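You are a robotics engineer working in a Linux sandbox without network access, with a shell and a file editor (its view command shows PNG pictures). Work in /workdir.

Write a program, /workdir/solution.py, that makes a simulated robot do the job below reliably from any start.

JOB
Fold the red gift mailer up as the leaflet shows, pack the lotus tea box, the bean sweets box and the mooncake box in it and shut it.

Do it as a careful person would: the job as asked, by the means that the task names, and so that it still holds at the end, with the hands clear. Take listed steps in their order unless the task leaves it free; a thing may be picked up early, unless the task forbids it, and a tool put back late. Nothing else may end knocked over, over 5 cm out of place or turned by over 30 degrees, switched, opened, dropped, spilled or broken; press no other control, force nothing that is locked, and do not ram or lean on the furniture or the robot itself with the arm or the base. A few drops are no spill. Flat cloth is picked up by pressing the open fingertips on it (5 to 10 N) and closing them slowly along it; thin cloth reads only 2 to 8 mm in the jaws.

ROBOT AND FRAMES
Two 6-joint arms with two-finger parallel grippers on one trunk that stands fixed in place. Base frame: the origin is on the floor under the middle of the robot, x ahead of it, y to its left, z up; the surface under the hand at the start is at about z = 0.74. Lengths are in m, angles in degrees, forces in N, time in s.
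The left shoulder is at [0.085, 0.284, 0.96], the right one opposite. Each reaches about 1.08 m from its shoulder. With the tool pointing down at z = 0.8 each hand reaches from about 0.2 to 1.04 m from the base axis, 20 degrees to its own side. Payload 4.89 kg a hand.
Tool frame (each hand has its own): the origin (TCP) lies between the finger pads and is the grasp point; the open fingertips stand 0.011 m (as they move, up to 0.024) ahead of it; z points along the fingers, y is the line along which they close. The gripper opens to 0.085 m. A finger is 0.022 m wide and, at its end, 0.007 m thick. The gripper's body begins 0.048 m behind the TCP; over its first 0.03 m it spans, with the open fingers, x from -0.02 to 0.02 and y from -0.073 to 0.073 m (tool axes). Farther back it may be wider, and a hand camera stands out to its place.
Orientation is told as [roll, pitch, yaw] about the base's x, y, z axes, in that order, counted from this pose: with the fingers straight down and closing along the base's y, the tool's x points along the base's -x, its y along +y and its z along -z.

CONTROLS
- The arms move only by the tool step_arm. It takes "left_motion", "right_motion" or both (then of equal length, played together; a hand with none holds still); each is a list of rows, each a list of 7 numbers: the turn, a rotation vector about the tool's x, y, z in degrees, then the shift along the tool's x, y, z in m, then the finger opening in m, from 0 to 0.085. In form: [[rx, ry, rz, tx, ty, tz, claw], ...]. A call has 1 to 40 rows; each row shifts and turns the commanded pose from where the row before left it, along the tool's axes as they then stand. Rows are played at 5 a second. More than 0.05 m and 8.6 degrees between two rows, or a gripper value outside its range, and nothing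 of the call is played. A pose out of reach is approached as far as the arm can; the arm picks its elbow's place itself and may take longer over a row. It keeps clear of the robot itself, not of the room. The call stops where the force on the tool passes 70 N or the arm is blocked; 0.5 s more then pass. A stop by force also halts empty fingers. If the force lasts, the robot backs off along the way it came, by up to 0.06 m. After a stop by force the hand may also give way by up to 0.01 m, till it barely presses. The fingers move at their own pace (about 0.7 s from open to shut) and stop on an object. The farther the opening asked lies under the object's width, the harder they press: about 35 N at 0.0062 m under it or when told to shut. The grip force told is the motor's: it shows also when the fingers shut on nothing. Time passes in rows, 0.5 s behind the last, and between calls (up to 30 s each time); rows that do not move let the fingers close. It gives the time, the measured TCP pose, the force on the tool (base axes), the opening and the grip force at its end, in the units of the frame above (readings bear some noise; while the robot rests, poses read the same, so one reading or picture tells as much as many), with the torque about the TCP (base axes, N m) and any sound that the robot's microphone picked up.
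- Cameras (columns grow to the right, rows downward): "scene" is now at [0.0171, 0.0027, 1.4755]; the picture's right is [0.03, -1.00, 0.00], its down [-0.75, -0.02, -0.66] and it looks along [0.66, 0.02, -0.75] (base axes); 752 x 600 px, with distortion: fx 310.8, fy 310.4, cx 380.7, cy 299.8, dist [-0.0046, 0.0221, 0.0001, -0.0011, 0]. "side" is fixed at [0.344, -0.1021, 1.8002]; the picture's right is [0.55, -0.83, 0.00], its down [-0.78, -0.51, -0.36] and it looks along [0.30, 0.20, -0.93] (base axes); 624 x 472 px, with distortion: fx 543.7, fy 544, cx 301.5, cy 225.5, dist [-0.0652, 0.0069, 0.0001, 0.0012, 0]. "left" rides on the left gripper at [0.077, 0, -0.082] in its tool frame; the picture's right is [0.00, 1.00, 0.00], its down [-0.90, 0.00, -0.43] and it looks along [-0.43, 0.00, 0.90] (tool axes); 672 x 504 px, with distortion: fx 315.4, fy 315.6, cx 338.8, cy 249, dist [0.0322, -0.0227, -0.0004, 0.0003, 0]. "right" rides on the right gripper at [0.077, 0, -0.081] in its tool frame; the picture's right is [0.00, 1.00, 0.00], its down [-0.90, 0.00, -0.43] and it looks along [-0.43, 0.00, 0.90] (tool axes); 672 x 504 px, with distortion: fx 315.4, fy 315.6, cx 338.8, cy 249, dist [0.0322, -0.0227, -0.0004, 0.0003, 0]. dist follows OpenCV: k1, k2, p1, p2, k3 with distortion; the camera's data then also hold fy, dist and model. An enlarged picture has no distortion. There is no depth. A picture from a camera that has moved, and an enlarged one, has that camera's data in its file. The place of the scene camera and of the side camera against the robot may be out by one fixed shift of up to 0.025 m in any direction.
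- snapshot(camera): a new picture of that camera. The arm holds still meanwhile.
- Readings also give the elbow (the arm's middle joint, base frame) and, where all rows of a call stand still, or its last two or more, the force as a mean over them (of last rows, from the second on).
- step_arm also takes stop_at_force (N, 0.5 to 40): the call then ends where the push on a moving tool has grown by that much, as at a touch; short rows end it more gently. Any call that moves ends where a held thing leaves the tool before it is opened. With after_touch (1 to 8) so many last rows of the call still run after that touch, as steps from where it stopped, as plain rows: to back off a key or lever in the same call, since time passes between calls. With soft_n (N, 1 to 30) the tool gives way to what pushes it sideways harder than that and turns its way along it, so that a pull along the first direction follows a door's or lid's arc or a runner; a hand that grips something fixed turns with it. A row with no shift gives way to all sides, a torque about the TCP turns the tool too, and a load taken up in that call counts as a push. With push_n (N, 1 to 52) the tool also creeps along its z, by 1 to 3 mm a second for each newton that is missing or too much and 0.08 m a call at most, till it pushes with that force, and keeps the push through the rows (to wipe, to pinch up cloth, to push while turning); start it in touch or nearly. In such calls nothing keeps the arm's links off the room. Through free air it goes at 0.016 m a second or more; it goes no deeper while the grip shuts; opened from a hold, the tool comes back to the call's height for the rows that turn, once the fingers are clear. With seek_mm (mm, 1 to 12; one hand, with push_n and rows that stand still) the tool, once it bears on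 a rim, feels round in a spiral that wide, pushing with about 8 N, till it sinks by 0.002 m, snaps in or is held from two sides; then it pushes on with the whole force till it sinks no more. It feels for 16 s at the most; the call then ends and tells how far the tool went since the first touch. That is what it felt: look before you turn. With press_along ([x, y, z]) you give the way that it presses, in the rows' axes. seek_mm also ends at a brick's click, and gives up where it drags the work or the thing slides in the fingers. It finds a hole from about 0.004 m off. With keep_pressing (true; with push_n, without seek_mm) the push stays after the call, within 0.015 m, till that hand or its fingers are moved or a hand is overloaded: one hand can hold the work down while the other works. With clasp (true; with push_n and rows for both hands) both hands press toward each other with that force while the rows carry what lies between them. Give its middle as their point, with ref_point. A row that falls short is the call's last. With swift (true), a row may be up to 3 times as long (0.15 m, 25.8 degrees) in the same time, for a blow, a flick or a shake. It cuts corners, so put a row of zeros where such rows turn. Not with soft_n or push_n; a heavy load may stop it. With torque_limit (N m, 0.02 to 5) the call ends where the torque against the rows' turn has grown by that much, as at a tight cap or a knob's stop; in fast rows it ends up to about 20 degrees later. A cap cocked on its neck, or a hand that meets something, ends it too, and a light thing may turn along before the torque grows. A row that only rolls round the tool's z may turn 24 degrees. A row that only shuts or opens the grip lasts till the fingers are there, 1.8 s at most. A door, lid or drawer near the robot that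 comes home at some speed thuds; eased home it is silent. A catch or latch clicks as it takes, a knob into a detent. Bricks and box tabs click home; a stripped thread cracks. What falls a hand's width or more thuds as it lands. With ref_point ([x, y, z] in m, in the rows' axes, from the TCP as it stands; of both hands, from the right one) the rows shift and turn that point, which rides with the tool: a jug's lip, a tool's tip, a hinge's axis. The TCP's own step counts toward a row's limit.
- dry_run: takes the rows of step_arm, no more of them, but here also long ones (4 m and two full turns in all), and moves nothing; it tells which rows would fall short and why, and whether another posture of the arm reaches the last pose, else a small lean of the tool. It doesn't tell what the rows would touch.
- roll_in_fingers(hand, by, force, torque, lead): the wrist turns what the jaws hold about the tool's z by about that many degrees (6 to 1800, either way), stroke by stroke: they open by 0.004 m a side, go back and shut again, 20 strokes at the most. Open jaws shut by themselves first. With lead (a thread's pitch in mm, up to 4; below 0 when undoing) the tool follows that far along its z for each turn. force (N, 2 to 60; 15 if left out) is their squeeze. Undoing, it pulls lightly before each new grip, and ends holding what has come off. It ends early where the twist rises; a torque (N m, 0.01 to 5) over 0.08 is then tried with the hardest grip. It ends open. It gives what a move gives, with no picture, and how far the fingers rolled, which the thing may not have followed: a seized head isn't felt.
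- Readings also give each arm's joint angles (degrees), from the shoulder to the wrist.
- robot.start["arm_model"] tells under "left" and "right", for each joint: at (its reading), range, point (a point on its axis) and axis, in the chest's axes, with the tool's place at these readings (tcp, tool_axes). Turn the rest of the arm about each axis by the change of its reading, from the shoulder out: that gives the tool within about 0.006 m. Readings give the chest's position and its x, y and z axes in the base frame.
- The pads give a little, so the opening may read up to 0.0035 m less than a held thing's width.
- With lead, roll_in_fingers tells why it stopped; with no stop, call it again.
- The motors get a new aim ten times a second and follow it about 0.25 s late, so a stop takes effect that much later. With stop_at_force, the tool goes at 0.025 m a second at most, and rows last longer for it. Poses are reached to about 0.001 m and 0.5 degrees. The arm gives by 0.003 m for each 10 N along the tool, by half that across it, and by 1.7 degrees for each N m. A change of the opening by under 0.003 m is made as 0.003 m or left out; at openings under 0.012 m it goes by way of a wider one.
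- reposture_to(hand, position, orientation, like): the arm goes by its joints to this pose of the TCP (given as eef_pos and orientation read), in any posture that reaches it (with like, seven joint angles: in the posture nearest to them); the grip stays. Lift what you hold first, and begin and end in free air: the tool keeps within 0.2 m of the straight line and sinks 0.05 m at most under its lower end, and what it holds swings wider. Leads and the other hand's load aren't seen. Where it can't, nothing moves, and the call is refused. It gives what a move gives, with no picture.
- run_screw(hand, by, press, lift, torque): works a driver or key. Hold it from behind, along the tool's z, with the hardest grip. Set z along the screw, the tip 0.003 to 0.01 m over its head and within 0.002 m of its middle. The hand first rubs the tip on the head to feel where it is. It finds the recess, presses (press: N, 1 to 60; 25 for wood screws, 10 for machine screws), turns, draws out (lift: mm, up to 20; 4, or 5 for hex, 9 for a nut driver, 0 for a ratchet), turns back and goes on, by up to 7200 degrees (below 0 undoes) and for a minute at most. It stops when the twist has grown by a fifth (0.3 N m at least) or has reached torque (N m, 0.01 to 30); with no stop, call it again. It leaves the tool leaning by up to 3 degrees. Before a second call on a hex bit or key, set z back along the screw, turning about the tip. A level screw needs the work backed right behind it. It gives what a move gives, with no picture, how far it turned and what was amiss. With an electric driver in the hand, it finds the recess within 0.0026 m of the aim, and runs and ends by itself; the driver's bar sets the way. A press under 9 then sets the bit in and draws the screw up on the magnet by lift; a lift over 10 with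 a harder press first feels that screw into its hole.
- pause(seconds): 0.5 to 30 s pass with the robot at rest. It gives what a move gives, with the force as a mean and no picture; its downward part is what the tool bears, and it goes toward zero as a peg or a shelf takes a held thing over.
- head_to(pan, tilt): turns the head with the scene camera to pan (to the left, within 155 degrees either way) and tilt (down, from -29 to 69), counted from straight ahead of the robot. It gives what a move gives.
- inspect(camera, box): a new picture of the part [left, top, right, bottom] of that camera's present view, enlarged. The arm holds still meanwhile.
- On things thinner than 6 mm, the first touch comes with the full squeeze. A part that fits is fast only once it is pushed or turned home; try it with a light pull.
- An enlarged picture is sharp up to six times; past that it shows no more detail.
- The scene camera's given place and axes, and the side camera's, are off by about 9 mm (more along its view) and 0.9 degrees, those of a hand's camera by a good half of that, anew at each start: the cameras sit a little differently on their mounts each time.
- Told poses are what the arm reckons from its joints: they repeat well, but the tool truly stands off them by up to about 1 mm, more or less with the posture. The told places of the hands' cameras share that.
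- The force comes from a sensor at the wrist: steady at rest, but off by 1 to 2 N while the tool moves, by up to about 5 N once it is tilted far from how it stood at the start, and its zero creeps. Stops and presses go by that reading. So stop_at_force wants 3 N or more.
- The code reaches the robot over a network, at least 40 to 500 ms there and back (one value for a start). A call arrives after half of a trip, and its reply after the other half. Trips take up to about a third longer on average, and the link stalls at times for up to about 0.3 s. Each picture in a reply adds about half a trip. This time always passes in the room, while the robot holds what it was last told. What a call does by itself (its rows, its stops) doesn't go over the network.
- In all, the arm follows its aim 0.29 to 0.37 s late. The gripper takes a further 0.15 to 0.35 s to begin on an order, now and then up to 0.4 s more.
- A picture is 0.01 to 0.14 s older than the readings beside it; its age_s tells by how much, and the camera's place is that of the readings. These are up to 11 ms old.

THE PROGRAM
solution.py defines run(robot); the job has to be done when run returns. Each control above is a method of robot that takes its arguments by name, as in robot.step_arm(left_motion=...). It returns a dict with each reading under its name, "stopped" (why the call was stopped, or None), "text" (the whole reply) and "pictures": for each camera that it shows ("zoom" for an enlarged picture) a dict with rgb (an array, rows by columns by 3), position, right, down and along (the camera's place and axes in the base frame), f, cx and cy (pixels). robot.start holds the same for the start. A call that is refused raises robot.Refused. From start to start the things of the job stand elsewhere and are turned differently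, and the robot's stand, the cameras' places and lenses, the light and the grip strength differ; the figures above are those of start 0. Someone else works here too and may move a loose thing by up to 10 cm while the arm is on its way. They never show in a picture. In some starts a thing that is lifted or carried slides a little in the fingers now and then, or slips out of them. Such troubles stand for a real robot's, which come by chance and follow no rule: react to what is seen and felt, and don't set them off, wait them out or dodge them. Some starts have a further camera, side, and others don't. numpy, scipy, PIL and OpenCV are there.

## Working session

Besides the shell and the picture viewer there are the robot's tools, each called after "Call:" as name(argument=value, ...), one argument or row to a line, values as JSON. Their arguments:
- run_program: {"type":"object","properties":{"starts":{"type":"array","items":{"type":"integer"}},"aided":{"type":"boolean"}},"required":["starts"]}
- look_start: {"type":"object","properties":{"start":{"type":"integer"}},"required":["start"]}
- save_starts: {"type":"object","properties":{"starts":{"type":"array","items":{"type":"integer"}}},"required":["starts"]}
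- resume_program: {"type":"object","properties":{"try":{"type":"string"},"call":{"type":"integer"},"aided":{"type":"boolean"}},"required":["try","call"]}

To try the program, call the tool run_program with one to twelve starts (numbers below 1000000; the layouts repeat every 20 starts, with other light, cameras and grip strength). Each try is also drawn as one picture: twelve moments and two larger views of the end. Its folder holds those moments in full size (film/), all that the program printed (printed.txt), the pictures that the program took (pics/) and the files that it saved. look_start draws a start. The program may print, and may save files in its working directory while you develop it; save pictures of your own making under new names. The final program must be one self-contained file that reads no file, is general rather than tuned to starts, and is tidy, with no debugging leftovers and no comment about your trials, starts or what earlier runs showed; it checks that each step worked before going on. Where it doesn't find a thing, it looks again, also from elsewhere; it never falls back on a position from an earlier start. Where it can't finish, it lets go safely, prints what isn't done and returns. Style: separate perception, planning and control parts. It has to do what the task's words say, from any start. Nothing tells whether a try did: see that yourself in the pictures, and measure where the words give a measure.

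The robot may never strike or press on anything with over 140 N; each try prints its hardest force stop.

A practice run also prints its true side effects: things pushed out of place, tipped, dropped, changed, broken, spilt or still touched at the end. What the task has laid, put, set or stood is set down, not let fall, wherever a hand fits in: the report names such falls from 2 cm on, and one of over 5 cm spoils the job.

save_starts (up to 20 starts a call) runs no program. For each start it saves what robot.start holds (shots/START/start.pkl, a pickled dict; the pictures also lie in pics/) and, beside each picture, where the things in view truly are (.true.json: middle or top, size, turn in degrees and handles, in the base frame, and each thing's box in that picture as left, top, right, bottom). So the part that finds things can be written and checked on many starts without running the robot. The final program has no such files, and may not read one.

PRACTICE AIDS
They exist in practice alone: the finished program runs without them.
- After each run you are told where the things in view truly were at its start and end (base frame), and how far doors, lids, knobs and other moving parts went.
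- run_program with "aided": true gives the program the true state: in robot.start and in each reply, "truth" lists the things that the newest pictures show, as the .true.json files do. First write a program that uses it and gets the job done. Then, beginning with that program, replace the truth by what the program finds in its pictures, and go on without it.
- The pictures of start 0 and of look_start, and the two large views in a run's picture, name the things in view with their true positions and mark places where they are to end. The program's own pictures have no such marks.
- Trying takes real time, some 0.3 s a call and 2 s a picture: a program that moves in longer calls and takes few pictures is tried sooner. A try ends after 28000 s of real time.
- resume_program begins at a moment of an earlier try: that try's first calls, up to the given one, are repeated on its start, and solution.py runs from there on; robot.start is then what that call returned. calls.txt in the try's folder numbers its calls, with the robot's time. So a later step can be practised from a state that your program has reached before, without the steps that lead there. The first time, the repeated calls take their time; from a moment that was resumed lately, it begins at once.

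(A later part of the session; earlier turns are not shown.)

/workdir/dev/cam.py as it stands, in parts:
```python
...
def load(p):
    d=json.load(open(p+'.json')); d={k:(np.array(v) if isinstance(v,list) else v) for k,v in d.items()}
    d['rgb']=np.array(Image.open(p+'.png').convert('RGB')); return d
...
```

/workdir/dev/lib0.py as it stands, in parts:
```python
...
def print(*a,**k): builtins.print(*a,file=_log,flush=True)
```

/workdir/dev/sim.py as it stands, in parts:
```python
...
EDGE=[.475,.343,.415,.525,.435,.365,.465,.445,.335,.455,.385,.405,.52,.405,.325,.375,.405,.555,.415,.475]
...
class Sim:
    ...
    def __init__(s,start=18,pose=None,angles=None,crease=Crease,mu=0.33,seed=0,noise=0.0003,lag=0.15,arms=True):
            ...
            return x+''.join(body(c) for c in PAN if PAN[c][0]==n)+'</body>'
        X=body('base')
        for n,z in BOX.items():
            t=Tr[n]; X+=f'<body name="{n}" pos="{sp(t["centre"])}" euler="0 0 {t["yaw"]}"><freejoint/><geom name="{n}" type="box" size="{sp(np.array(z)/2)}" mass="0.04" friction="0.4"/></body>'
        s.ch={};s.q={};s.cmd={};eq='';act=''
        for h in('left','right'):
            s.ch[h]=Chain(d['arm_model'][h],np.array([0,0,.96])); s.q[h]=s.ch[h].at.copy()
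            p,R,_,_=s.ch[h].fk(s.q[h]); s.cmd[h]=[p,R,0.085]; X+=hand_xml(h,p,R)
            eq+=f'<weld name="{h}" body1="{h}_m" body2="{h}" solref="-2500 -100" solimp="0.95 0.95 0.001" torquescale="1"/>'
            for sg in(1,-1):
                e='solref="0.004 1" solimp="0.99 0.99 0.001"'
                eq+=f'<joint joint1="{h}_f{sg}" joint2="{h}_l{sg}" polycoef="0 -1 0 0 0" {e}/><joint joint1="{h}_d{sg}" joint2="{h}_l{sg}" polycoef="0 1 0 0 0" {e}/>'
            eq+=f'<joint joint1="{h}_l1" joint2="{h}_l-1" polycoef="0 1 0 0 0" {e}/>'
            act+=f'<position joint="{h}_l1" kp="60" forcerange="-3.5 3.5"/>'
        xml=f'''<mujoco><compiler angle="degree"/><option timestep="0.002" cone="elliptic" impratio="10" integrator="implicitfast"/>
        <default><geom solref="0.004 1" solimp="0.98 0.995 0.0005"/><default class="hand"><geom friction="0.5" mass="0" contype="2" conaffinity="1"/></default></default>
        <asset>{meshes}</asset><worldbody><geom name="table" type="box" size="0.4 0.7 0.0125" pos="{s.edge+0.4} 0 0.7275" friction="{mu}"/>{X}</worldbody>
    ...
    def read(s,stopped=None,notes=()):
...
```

```bash
cd /workdir; ls; ls dev runs; cat dev/lib0.py; cat dev/e6.py; cat dev/logs.sh; cat dev/off.py
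```

```text
dev
pics
runs
shots
solution.py
start0
dev:
cam.py
e1.py
e2.py
e3.py
e4.py
e5.py
e6.py
geo0.py
lib0.py
logs.sh
off.py
sids.py
sim.py

runs:
002_start10
003_start18
004_start18
005_start18
007_start18
007_start38
007_start58
008_start0
008_start18
008_start38
008_start58
008_start78
008_start98
import numpy as np, time
from PIL import Image
from scipy.spatial.transform import Rotation as Rot, Slerp
R0 = np.diag([-1.,1,-1])
def rpy(o): return Rot.from_euler('xyz', o, degrees=True).as_matrix() @ R0
def Rz(a): return Rot.from_euler('z', a, degrees=True).as_matrix()
def Rx(a): return Rot.from_euler('x', a, degrees=True).as_matrix()
def Ry(a): return Rot.from_euler('y', a, degrees=True).as_matrix()
class Bot:
    def __init__(s, robot):
        s.r = robot; s.last = robot.start; s.truth = {}
        s.cmd = {}
        s.note(robot.start)
        for h in ('left','right'):
            s.cmd[h] = [*s.pose(h), 0.085 if s.last[h+'_width']>0.08 else s.last[h+'_width']]
    def note(s, r):
        if 'left_eef_pos' in r: s.last = r
        for t in r.get('truth') or []: s.truth[t['name'].replace('red gift mailer ','')] = t
        return r
    def pose(s,h): return np.array(s.last[h+'_eef_pos']), rpy(s.last[h+'_orientation'])
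    def rows(s,h,goals,n):
        p,R,g = s.cmd[h]; out=[]
        for (p1,R1,g1),k in zip(goals,n):
            rv = Rot.from_matrix(R.T@R1).as_rotvec()/k; dp=(np.array(p1)-p)/k
            for i in range(k):
                out.append([*np.degrees(rv), *(R.T@dp), g1]); R = R@Rot.from_rotvec(rv).as_matrix(); p=p+dp
        s.cmd[h]=[p,R,g1]
        return [[float(x) for x in r] for r in out]
    def go(s, left=None, right=None, v=0.045, w=8.0, **kw):
        G={h:(g if isinstance(g,list) else [g]) for h,g in (('left',left),('right',right)) if g is not None}
        m=len(next(iter(G.values()))); n=[1]*m
        for h,gs in G.items():
            p,R,_=s.cmd[h]
            for i,(p1,R1,_) in enumerate(gs):
                n[i]=max(n[i],int(np.ceil(np.linalg.norm(np.array(p1)-p)/v)),int(np.ceil(np.degrees(Rot.from_matrix(R.T@R1).magnitude())/w)))
                p,R=np.array(p1),R1
        rows={h:s.rows(h,gs,n) for h,gs in G.items()}
        N=sum(n)
        for a in range(0,N,40):
            t0=time.time()
            r=s.note(s.r.step_arm(**{h+'_motion':rows[h][a:a+40] for h in rows},**kw))
            if r['stopped']:
                print('STOP',r['stopped'])
                for h in rows: s.cmd[h][:2]=s.pose(h)
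                break
        return r
    def angles(s, r=None):
        r=r or s.last
        return {t['name'].replace('red gift mailer ',''):t['now'] for t in r.get('truth') or [] if 'now' in t}
    def show(s,tag=''):
        r=s.last
        print(tag,'t',r['t'],*[f"{h[0]} {r[h+'_eef_pos']} {r[h+'_orientation']} F{r[h+'_wrist_force']} w{r[h+'_width']} g{r[h+'_grip_force']}" for h in ('left','right')])
        m=s.truth.get('red gift mailer',{})
        print('     ',m.get('centre'),m.get('yaw'),m.get('tilt'),{k:v for k,v in s.angles().items() if abs(v)>0.4})
def tip(w): return 0.011+np.sqrt(0.0575**2-(w/2-0.0057)**2)-0.044
class Fr:
    def __init__(s,c,yaw): s.c=np.array([c[0],c[1],0.74]); s.M=Rz(yaw)
    def W(s,p): return s.c+s.M@np.array(p,float)/1000
    def pose(s,p,cam,lean=0,lean_dir=0,w=0.0,off=(0,0)):
        """fingertip centre (+off in tool x,y mm) at p; camera side toward azimuth cam; body leans toward azimuth lean_dir"""
        R=s.M@Rz(lean_dir)@Ry(lean)@Rz(-lean_dir)@Rz(cam+180)@R0
        return (s.W(p)-R@np.array([off[0]/1000,off[1]/1000,tip(w)]),R,w)
def extra(r):
    std=('t:','left_','right_','chest','head pan')
    return [l for l in r['text'].split('\n') if not l.startswith(std) and 'joints allow' not in l]
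def show(s,tag=''):
    r=s.last
    print(tag,'t',r['t'],*[f"| {h[0]} e{np.round((np.array(r[h+'_eef_pos'])-s.cmd[h][0])*1000,1).tolist()} F{r[h+'_wrist_force']} w{r[h+'_width']}" for h in ('left','right')],extra(r))
    m=s.truth.get('red gift mailer',{})
    print('       ',m.get('centre'),m.get('yaw'),m.get('tilt'),{k:v for k,v in s.angles().items() if abs(v)>0.4})
Bot.show=show
T0=time.time()
def show(s,tag='',F=None):
    r=s.last; F=F or s.F
    o=[]
    for h in ('left','right'):
        p,R=s.pose(h); t=F.M.T@(p+R[:,2]*tip(r[h+'_width'])-F.c)*1000
        o.append(f"| {h[0]} {np.round(t,1).tolist()} F{np.round(F.M.T@r[h+'_wrist_force'],1).tolist()}")
    m=s.truth.get('red gift mailer',{})
    c=np.round(F.M.T@(np.array(m['centre'])-F.c)*1000).tolist()
    ab=lambda k:''.join(w[0] for w in k.split()) if k not in('lid',) else k
    print(tag,f"t{r['t']}/{time.time()-T0:.0f}",*o,[e[:160] for e in extra(r)] or '',c,m.get('yaw'),m.get('tilt'),{ab(k):v for k,v in s.angles().items() if abs(v)>0.4},flush=True)
Bot.show=show
def sync(s,h): s.cmd[h][:2]=s.pose(h)
Bot.sync=sync
import os,builtins
SID=int(os.getcwd().split('start')[-1].split('_')[0]) if 'start' in os.getcwd() else 0
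_log=open('log.txt','w')
def print(*a,**k): builtins.print(*a,file=_log,flush=True)
def run(robot):
    b=Bot(robot); V=SID//20
    m=b.truth['red gift mailer']; b.F=F=Fr(m['centre'],-83.3)
    if V==2: G=Fr((0.415+0.10,0),0)
    else: G=Fr((0.415+0.064,0),-90)
    D=lambda F,z:F.pose((0,0,z),-90,w=0.07)
    if V==2: D=lambda F,z:F.pose((0,0,z),-135,w=0.07)
    b.go(right=[D(F,100),D(F,8)],left=F.pose((-230,-160,200),-90)); b.go(right=D(F,0),v=0.005); b.show('press')
    G0=Fr(G.c,-83.3)
    b.go(right=[D(G0,0),D(G,0)],v=0.02); b.F=F=G; b.show('slid')
    b.go(right=D(G,30)); b.show('up')
    if V<2:
        H=lambda z:F.pose((15,45,z),-90,30,90,w=0.07,off=(-11,0))
        def face(a,r=52,lean=45):
            a=np.radians(a); return F.pose((25,-56.6-r*np.cos(a)-1.5*np.sin(a),1.5+r*np.sin(a)-1.5*np.cos(a)),-90,lean,-90,off=(-11,0))
        Q=lambda y,z:F.pose((25,y,z),-90,45,-90,off=(-11,0))
        b.go(left=[Q(-140,60),Q(-140,-15),Q(-112,-15)],right=[H(30),H(6),H(5)]); b.go(right=H(-1),v=0.005); b.show('near')
        def go(a0,a1,tag):
            n=int(abs(a1-a0)/8)+1; b.go(left=[face(a) for a in np.linspace(a0,a1,n+1)[1:]]); b.show(f'{tag}{a1}')
        if V==0:
            a=-10
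            for up,dn in ((10,-15),(30,-10),(60,10),(90,30),(120,55),(145,70)):
                go(a,up,'fold'); go(up,dn,'rel'); a=dn
            b.note(robot.pause(seconds=6)); b.show('pause')
        else:
            a=-10
            for up in (20,45,70,95,120): go(a,up,'fold'); a=up
            b.note(robot.pause(seconds=6)); b.show('hold')
            for up in (110,100,90,80,50): go(a,up,'rel'); a=up
            b.note(robot.pause(seconds=4)); b.show('pause')
            go(a,120,'fold'); go(120,50,'rel')
    else:
        H=lambda z:F.pose((30,0,z),180,25,-40,w=0.0)
        P=lambda x,z:F.pose((x,0,z),180,45,180,off=(-11,0))
        b.go(left=[P(-250,100),P(-250,30),P(-250,-20)],right=[H(30),H(20),H(10)]); b.show('near')
        b.go(right=H(2),left=P(-215,-20),v=0.01); b.show('press')
        b.note(robot.snapshot(camera='left'))
        def arc(a,r=115): return P(-93.3-r*np.cos(np.radians(a)),r*np.sin(np.radians(a)))
        for a in (0,10,20,30,45,60,75):
            b.go(left=[arc(a-7),arc(a)],v=0.015); b.show(f'a{a}')
        b.go(left=[arc(50),arc(30),arc(10)],v=0.025); b.show('rel')
        b.note(robot.pause(seconds=2)); b.show('pause')
#!/bin/bash
n=$(ls runs | tail -1 | cut -d_ -f1)
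for d in $(ls -d runs/${1:-$n}_* | sort -V); do echo "== $d"; cat $d/log.txt; tail -5 $d/printed.txt; done
import sys,os,time,builtins; sys.path.insert(0,'/workdir/dev')
from sim import *
def runfile(path,start,film=0.2,**kw):
    d=f'/tmp/off/x_start{start}'; os.makedirs(d,exist_ok=True); src=open(path).read(); os.chdir(d)
    S=Sim(start if os.path.exists(f'/workdir/shots/{start}') else start%20,**kw); S.film=film
    G={'__name__':'sol'}; exec(compile(src,path,'exec'),G); G['print']=lambda *a,**k:builtins.print(*a)
    t=time.time(); G['run'](S); print('wall',round(time.time()-t,1),S.events); return S
if __name__=='__main__':
    S=runfile('/workdir/solution.py',int(sys.argv[1])); S.sheet('/tmp/s.png',az=float(sys.argv[2]) if len(sys.argv)>2 else 230)
```

View /workdir/start0/pics/000_scene.png

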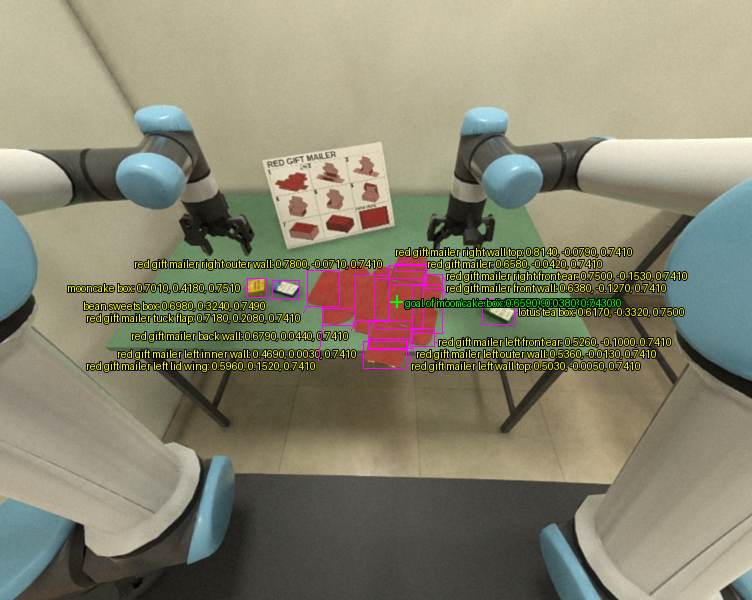

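```bash
cd /workdir; python3 - <<'E'
s=open('dev/lib0.py').read()
s=s.replace("        m=len(next(iter(G.values()))); n=[1]*m\n","        m=max(len(g) for g in G.values()); n=[1]*m\n        G={h:g+[g[-1]]*(m-len(g)) for h,g in G.items()}\n")
open('dev/lib0.py','w').write(s)
E
cat dev/lib0.py dev/e6.py > solution.py; time python3 dev/off.py 18 | cut -c1-330
```

```text
STOP stopped in row 2 (right hand): force over 70 N
press t4.1/0 | l [-230.1, -159.5, 199.9] F[0.1, 0.2, 0.1] | r [-0.3, 0.4, 2.8] F[0.0, 0.1, 10.5] ['stopped in row 2 (right hand): force over 70 N'] [0.0, 0.0, 1.0] -83.0 0.0 {}
STOP stopped in row 2 (right hand): force over 70 N
slid t5.2/1 | l [-184.9, -45.3, 199.9] F[-0.0, -0.2, 0.0] | r [21.0, 118.3, 2.7] F[-0.4, -1.9, 8.4] ['stopped in row 2 (right hand): force over 70 N'] [22.0, 120.0, 1.0] -83.1 0.0 {}
up t6.5/1 | l [-184.9, -45.3, 199.9] F[0.2, 0.2, 0.2] | r [-0.0, -0.1, 30.2] F[-0.1, 0.2, 0.0]  [22.0, 120.0, 2.0] -83.1 0.0 {}
STOP stopped in row 2 (right hand): force over 70 N
near t10.3/1 | l [24.8, -119.7, -22.0] F[0.2, -0.1, 0.3] | r [15.3, 35.8, 8.2] F[0.1, -0.6, 11.9] ['stopped in row 2 (right hand): force over 70 N'] [22.0, 120.0, 2.0] -83.1 0.0 {}
fold10 t11.6/1 | l [24.8, -115.2, 1.6] F[-0.0, -0.3, 0.1] | r [15.3, 35.8, 8.2] F[0.1, 0.1, 11.1]  [22.0, 120.0, 2.0] -83.1 0.0 {}
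rel-15 t13.2/1 | l [25.4, -114.4, -20.8] F[-0.3, 0.0, 0.0] | r [15.3, 35.8, 8.3] F[-0.0, -0.1, 10.9]  [22.0, 120.0, 2.0] -83.1 0.0 {}
fold30 t15.1/2 | l [25.0, -110.4, 18.7] F[0.1, 0.2, 0.3] | r [15.3, 35.8, 8.3] F[-0.3, 0.0, 10.9]  [22.0, 120.0, 2.0] -83.1 0.0 {}
rel-10 t17.1/2 | l [25.2, -115.4, -16.3] F[0.1, -0.0, -0.2] | r [15.3, 35.8, 8.3] F[-0.0, -0.2, 10.9]  [22.0, 120.0, 2.0] -83.1 0.0 {}
fold60 t19.6/2 | l [25.5, -91.5, 38.4] F[0.1, -0.2, 0.1] | r [15.3, 35.8, 8.3] F[-0.1, -0.4, 11.7]  [22.0, 120.0, 2.0] -83.1 0.0 {}
rel10 t21.8/2 | l [25.3, -115.6, 1.5] F[0.1, 0.1, 0.2] | r [15.3, 35.8, 8.3] F[0.0, 0.1, 10.8]  [22.0, 120.0, 2.0] -83.1 0.0 {}
fold90 t24.7/3 | l [24.9, -65.5, 45.9] F[-0.0, -0.2, -0.1] | r [15.3, 35.8, 8.3] F[-0.1, -0.2, 11.1]  [22.0, 120.0, 2.0] -83.1 0.0 {}
rel30 t27.1/3 | l [25.5, -110.3, 18.6] F[-0.2, 0.1, 0.0] | r [15.3, 35.8, 8.3] F[-0.2, 0.1, 11.8]  [22.0, 120.0, 2.0] -83.1 0.0 {}
fold120 t30.2/3 | l [24.8, -40.2, 39.7] F[-0.1, 0.1, 0.1] | r [15.3, 35.8, 8.3] F[0.1, -0.0, 10.9]  [22.0, 120.0, 2.0] -83.1 0.0 {}
rel55 t32.8/4 | l [25.5, -95.3, 35.9] F[0.0, 0.0, -0.1] | r [15.3, 35.8, 8.3] F[0.0, 0.0, 10.4]  [22.0, 120.0, 2.0] -83.0 0.0 {}
fold145 t35.9/4 | l [25.2, -22.4, 24.6] F[-0.1, -0.4, 0.0] | r [15.3, 35.8, 8.3] F[-0.1, -0.1, 11.8]  [22.0, 120.0, 2.0] -83.0 0.0 {}
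rel70 t38.7/4 | l [25.2, -83.4, 41.8] F[-0.1, 0.2, 0.2] | r [15.3, 35.8, 8.3] F[-0.2, 0.0, 11.6]  [22.0, 120.0, 2.0] -83.0 0.0 {}
pause t44.7/5 | l [25.2, -83.4, 41.8] F[0.0, 0.1, -0.2] | r [15.3, 35.8, 8.3] F[0.3, 0.2, 11.3]  [22.0, 120.0, 2.0] -83.0 0.0 {}
wall 5.0 []
real	0m6.432s
user	0m6.255s
sys	0m0.128s
```

```bash
cd /workdir; sed -i 's/solref="-2500 -100" solimp="0.95 0.95 0.001" torquescale="1"/solref="-825 -57" solimp="0.5 0.5 0.001" torquescale="2"/' dev/sim.py; time python3 dev/off.py 18 | cut -c1-330; python3 dev/off.py 58 | cut -c1-330
```

```text
press t4.1/0 | l [-230.1, -159.5, 199.9] F[0.1, 0.2, 0.1] | r [-0.3, 0.4, 2.8] F[0.0, 0.1, 9.7]  [0.0, 0.0, 1.0] -83.0 0.0 {}
STOP stopped in row 2 (right hand): force over 70 N
slid t5.2/1 | l [-184.9, -45.3, 199.9] F[-0.0, -0.2, 0.0] | r [21.8, 121.5, 2.8] F[-0.1, -0.1, 0.4] ['stopped in row 2 (right hand): force over 70 N'] [23.0, 124.0, 2.0] -83.1 0.0 {}
up t6.6/1 | l [-184.9, -45.3, 199.9] F[0.2, 0.2, 0.2] | r [-0.0, -0.1, 30.1] F[-0.1, 0.2, 0.0]  [23.0, 124.0, 2.0] -83.1 0.0 {}
near t10.5/1 | l [24.8, -119.7, -22.0] F[0.2, -0.1, 0.3] | r [15.3, 35.8, 8.2] F[-0.3, -0.2, 13.8]  [23.0, 124.0, 2.0] -83.1 0.0 {}
fold10 t11.8/1 | l [24.8, -115.2, 1.6] F[-0.0, -0.3, 0.1] | r [15.3, 35.8, 8.3] F[-0.1, 0.0, 13.9]  [23.0, 124.0, 2.0] -83.1 0.0 {}
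rel-15 t13.4/2 | l [25.4, -114.4, -20.8] F[-0.3, 0.0, 0.0] | r [15.3, 35.9, 8.3] F[-0.0, -0.2, 13.5]  [23.0, 124.0, 2.0] -83.1 0.0 {}
fold30 t15.3/2 | l [25.0, -110.4, 18.7] F[0.1, 0.2, 0.3] | r [15.3, 35.9, 8.3] F[-0.3, -0.2, 13.5]  [23.0, 124.0, 2.0] -83.1 0.0 {}
rel-10 t17.3/2 | l [25.2, -115.4, -16.3] F[0.1, -0.0, -0.2] | r [15.3, 35.9, 8.3] F[-0.1, -0.3, 13.7]  [23.0, 124.0, 2.0] -83.1 0.0 {}
fold60 t19.8/2 | l [25.5, -91.5, 38.4] F[0.1, -0.2, 0.1] | r [15.4, 35.9, 8.3] F[-0.1, -0.4, 13.5]  [23.0, 124.0, 2.0] -83.1 0.0 {}
rel10 t22.0/3 | l [25.3, -115.6, 1.5] F[0.1, 0.1, 0.2] | r [15.4, 35.9, 8.2] F[-0.1, 0.0, 13.7]  [23.0, 124.0, 2.0] -83.1 0.0 {}
fold90 t24.9/3 | l [24.9, -65.5, 45.9] F[-0.0, -0.2, -0.1] | r [15.4, 35.9, 8.2] F[-0.1, -0.3, 13.5]  [23.0, 124.0, 2.0] -83.1 0.0 {}
rel30 t27.3/3 | l [25.5, -110.3, 18.6] F[-0.2, 0.1, 0.0] | r [15.4, 35.9, 8.2] F[-0.2, 0.1, 13.8]  [23.0, 124.0, 2.0] -83.1 0.0 {}
fold120 t30.4/4 | l [24.8, -40.2, 39.7] F[-0.1, 0.1, 0.1] | r [15.4, 35.9, 8.2] F[0.0, 0.0, 13.3]  [23.0, 124.0, 2.0] -83.1 0.0 {}
rel55 t33.0/4 | l [25.5, -95.3, 35.9] F[0.0, 0.0, -0.1] | r [15.4, 35.9, 8.2] F[-0.0, -0.1, 13.4]  [23.0, 124.0, 2.0] -83.1 0.0 {}
fold145 t36.1/4 | l [25.2, -22.4, 24.6] F[-0.1, -0.4, 0.0] | r [15.4, 35.9, 8.2] F[-0.0, -0.2, 13.8]  [23.0, 124.0, 2.0] -83.1 0.0 {}
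rel70 t38.9/5 | l [25.2, -83.4, 41.8] F[-0.1, 0.2, 0.2] | r [15.4, 35.9, 8.2] F[-0.1, -0.1, 13.6]  [23.0, 124.0, 2.0] -83.1 0.0 {}
pause t44.9/5 | l [25.2, -83.4, 41.8] F[0.0, 0.1, -0.2] | r [15.4, 35.9, 8.2] F[0.3, 0.1, 13.6]  [23.0, 124.0, 2.0] -83.1 0.0 {}
wall 5.1 []
press t3.9/0 | l [-230.3, -159.5, 199.8] F[0.1, 0.2, 0.1] | r [-0.3, 0.1, 2.8] F[0.0, 0.1, 9.6]  [0.0, 0.0, 1.0] -83.0 0.0 {}
slid t8.1/1 | l [-81.3, 185.1, 199.8] F[-0.2, 0.0, 0.0] | r [-0.4, -0.2, 2.7] F[0.0, 0.0, 9.1]  [20.0, -3.0, 2.0] -79.8 0.0 {}
up t9.0/1 | l [-81.3, 185.1, 199.8] F[0.2, -0.2, 0.2] | r [-0.3, -0.1, 30.2] F[0.2, 0.1, 0.0]  [20.0, -3.0, 2.0] -79.8 0.0 {}
near t12.0/1 | l [-257.8, 0.4, -27.2] F[-0.2, 0.0, 0.1] | r [30.5, 0.4, 10.1] F[-0.2, 0.1, 0.1]  [20.0, -3.0, 2.0] -79.8 0.0 {}
press t13.6/2 | l [-222.5, -0.4, -28.0] F[-0.1, 0.0, 0.0] | r [29.8, -0.6, 8.0] F[0.1, -0.6, 19.7]  [20.0, -3.0, 1.0] -79.8 0.0 {}
a0 t15.0/2 | l [-216.4, -0.2, -7.5] F[0.0, 0.3, 0.0] | r [29.8, -0.5, 8.0] F[-0.2, -0.6, 19.4]  [20.0, -3.0, 1.0] -79.8 0.0 {}
a10 t16.2/2 | l [-214.7, 0.2, 12.3] F[0.2, -0.1, 0.3] | r [29.8, -0.5, 8.0] F[-0.1, -0.2, 19.5]  [20.0, -3.0, 1.0] -79.7 0.0 {}
a20 t17.3/2 | l [-209.3, 0.1, 31.8] F[0.0, -0.1, -0.2] | r [29.8, -0.5, 8.0] F[-0.3, -0.2, 19.7]  [20.0, -3.0, 1.0] -79.7 0.0 {}
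a30 t18.5/2 | l [-200.7, -0.3, 50.0] F[-0.2, -0.1, 0.1] | r [29.8, -0.4, 8.0] F[-0.4, -0.2, 19.4]  [20.0, -3.0, 1.0] -79.7 0.0 {}
a45 t19.8/3 | l [-182.3, 0.0, 73.6] F[0.1, -0.1, 0.2] | r [29.8, -0.4, 8.0] F[0.1, 0.0, 19.7]  [20.0, -3.0, 1.0] -79.7 0.0 {}
a60 t21.1/3 | l [-158.3, 0.3, 91.8] F[-0.2, 0.0, -0.1] | r [29.8, -0.4, 8.0] F[-0.2, -0.1, 19.5]  [20.0, -3.0, 1.0] -79.7 0.0 {}
a75 t22.5/3 | l [-131.1, -0.3, 103.4] F[0.1, 0.2, 0.0] | r [29.8, -0.4, 8.0] F[0.2, 0.1, 19.7]  [20.0, -3.0, 1.0] -79.7 0.0 {}
rel t24.4/3 | l [-215.0, 0.4, 12.3] F[0.1, 0.1, 0.1] | r [29.8, -0.4, 8.0] F[0.0, -0.1, 19.2]  [20.0, -3.0, 1.0] -79.7 0.0 {}
pause t26.4/3 | l [-215.0, 0.4, 12.3] F[0.0, -0.1, 0.2] | r [29.8, -0.4, 8.0] F[-0.1, 0.0, 19.4]  [20.0, -3.0, 1.0] -79.7 0.0 {}
wall 3.5 []
real	0m6.411s
user	0m6.381s
sys	0m0.094s
```

```bash
cd /workdir; python3 - <<'E'
import json,glob,sys
sys.path.insert(0,'dev')
from sim import EDGE
for s in range(20):
    T={}
    for f in glob.glob(f'shots/{s}/pics/*.true.json'):
        for t in json.load(open(f))['things']: T[t['name']]=t
    m=T['red gift mailer']
    o=f"{s:2d} edge {EDGE[s]:.3f} m {m['centre'][0]:.3f} {m['centre'][1]:+.3f} yaw {m['yaw']:+6.1f} d={m['centre'][0]-EDGE[s]:.3f}"
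    for n in('lotus tea box','bean sweets box','mooncake box'):
        t=T[n]; o+=f" | {n[:4]} {t['centre'][0]-EDGE[s]:.2f} {t['centre'][1]:+.2f}"
    for n in T:
        if 'leaf' in n: t=T[n]; o+=f" | leaf {t['centre'][0]-EDGE[s]:.2f} {t['centre'][1]:+.2f} {t.get('yaw')}"
    print(o, len(glob.glob(f'shots/{s}/pics/*side.png')))
E
grep -n "option" dev/sim.py; python3 -c "
import mujoco; print([x for x in dir(mujoco.mjtEnableBit) if x.startswith('mj')],[x for x in dir(mujoco.mjtDisableBit) if x.startswith('mj')])"
```

```text
 0 edge 0.475 m 0.658 -0.042 yaw  -13.0 d=0.183 | lotu 0.14 -0.33 | bean 0.22 +0.32 | moon 0.23 +0.42 1
 1 edge 0.343 m 0.471 -0.034 yaw  -67.0 d=0.128 | lotu 0.37 -0.23 | bean 0.15 +0.31 | moon 0.31 +0.27 1
 2 edge 0.415 m 0.616 -0.014 yaw  +84.0 d=0.201 | lotu 0.41 -0.18 | bean 0.32 +0.24 | moon 0.11 +0.28 1
 3 edge 0.525 m 0.767 -0.094 yaw  +11.0 d=0.242 | lotu 0.08 -0.33 | bean 0.33 +0.27 | moon 0.46 +0.28 1
 4 edge 0.435 m 0.620 +0.093 yaw +101.0 d=0.185 | lotu 0.20 -0.24 | bean 0.26 +0.56 | moon 0.15 +0.39 1
 5 edge 0.365 m 0.479 +0.139 yaw +149.0 d=0.114 | lotu 0.17 -0.17 | bean 0.19 +0.34 | moon 0.06 +0.36 | leaf 0.56 +0.16 -95.0 1
 6 edge 0.465 m 0.651 +0.149 yaw  -30.0 d=0.186 | lotu 0.17 -0.16 | bean 0.28 +0.55 | moon 0.14 +0.48 1
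 7 edge 0.445 m 0.576 +0.024 yaw  -36.0 d=0.131 | lotu 0.09 -0.24 | bean 0.36 +0.43 | moon 0.14 +0.36 1
 8 edge 0.335 m 0.548 +0.038 yaw  -95.0 d=0.213 | lotu 0.06 -0.18 | bean 0.31 +0.40 | moon 0.33 +0.25 1
 9 edge 0.455 m 0.578 -0.109 yaw  -71.0 d=0.123 | lotu 0.17 -0.44 | bean 0.33 +0.14 | moon 0.13 +0.18 1
10 edge 0.385 m 0.650 -0.084 yaw  +23.0 d=0.265 | lotu 0.07 -0.42 | bean 0.17 +0.32 | moon 0.39 +0.25 1
11 edge 0.405 m 0.667 -0.017 yaw +135.0 d=0.262 | lotu 0.17 -0.42 | bean 0.25 +0.22 | moon 0.10 +0.28 1
12 edge 0.520 m 0.658 -0.091 yaw  -73.0 d=0.138 | lotu 0.17 -0.44 | bean 0.30 +0.19 | moon 0.11 +0.29 1
13 edge 0.405 m 0.569 -0.084 yaw  -55.0 d=0.164 | lotu 0.16 -0.38 | bean 0.23 +0.25 | moon 0.08 +0.25 1
14 edge 0.325 m 0.574 -0.089 yaw  -63.0 d=0.249 | lotu 0.25 -0.43 | bean 0.26 +0.17 | moon 0.26 +0.36 1
15 edge 0.375 m 0.702 -0.042 yaw +100.0 d=0.327 | lotu 0.09 -0.28 | bean 0.35 +0.35 | moon 0.07 +0.34 1
16 edge 0.405 m 0.590 +0.000 yaw  -51.0 d=0.185 | lotu 0.18 -0.32 | bean 0.19 +0.27 | moon 0.06 +0.31 1
17 edge 0.555 m 0.665 +0.188 yaw -124.0 d=0.110 | lotu 0.27 -0.34 | bean 0.33 +0.42 | moon 0.35 +0.32 1
18 edge 0.415 m 0.619 -0.025 yaw  -83.0 d=0.204 | lotu 0.13 -0.39 | bean 0.20 +0.31 | moon 0.35 +0.23 1
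19 edge 0.475 m 0.808 +0.047 yaw  +73.0 d=0.333 | lotu 0.18 -0.36 | bean 0.22 +0.51 | moon 0.28 +0.39 1
116:        xml=f'''<mujoco><compiler angle="degree"/><option timestep="0.002" cone="elliptic" impratio="10" integrator="implicitfast"/>
['mjENBL_DIAGEXACT', 'mjENBL_ENERGY', 'mjENBL_FWDINV', 'mjENBL_INVDISCRETE', 'mjENBL_OVERRIDE', 'mjENBL_SLEEP', 'mjNENABLE'] ['mjDSBL_ACTUATION', 'mjDSBL_AUTORESET', 'mjDSBL_CLAMPCTRL', 'mjDSBL_CONSTRAINT', 'mjDSBL_CONTACT', 'mjDSBL_DAMPER', 'mjDSBL_EQUALITY', 'mjDSBL_EULERDAMP', 'mjDSBL_FILTERPARENT', 'mjDSBL_FRICTIONLOSS', 'mjDSBL_GRAVITY', 'mjDSBL_ISLAND', 'mjDSBL_LIMIT', 'mjDSBL_MIDPHASE', 'mjDSBL_MULTICCD', 'mjDSBL_NATIVECCD', 'mjDSBL_REFSAFE', 'mjDSBL_SENSOR', 'mjDSBL_SPRING', 'mjDSBL_WARMSTART', 'mjNDISABLE']
```

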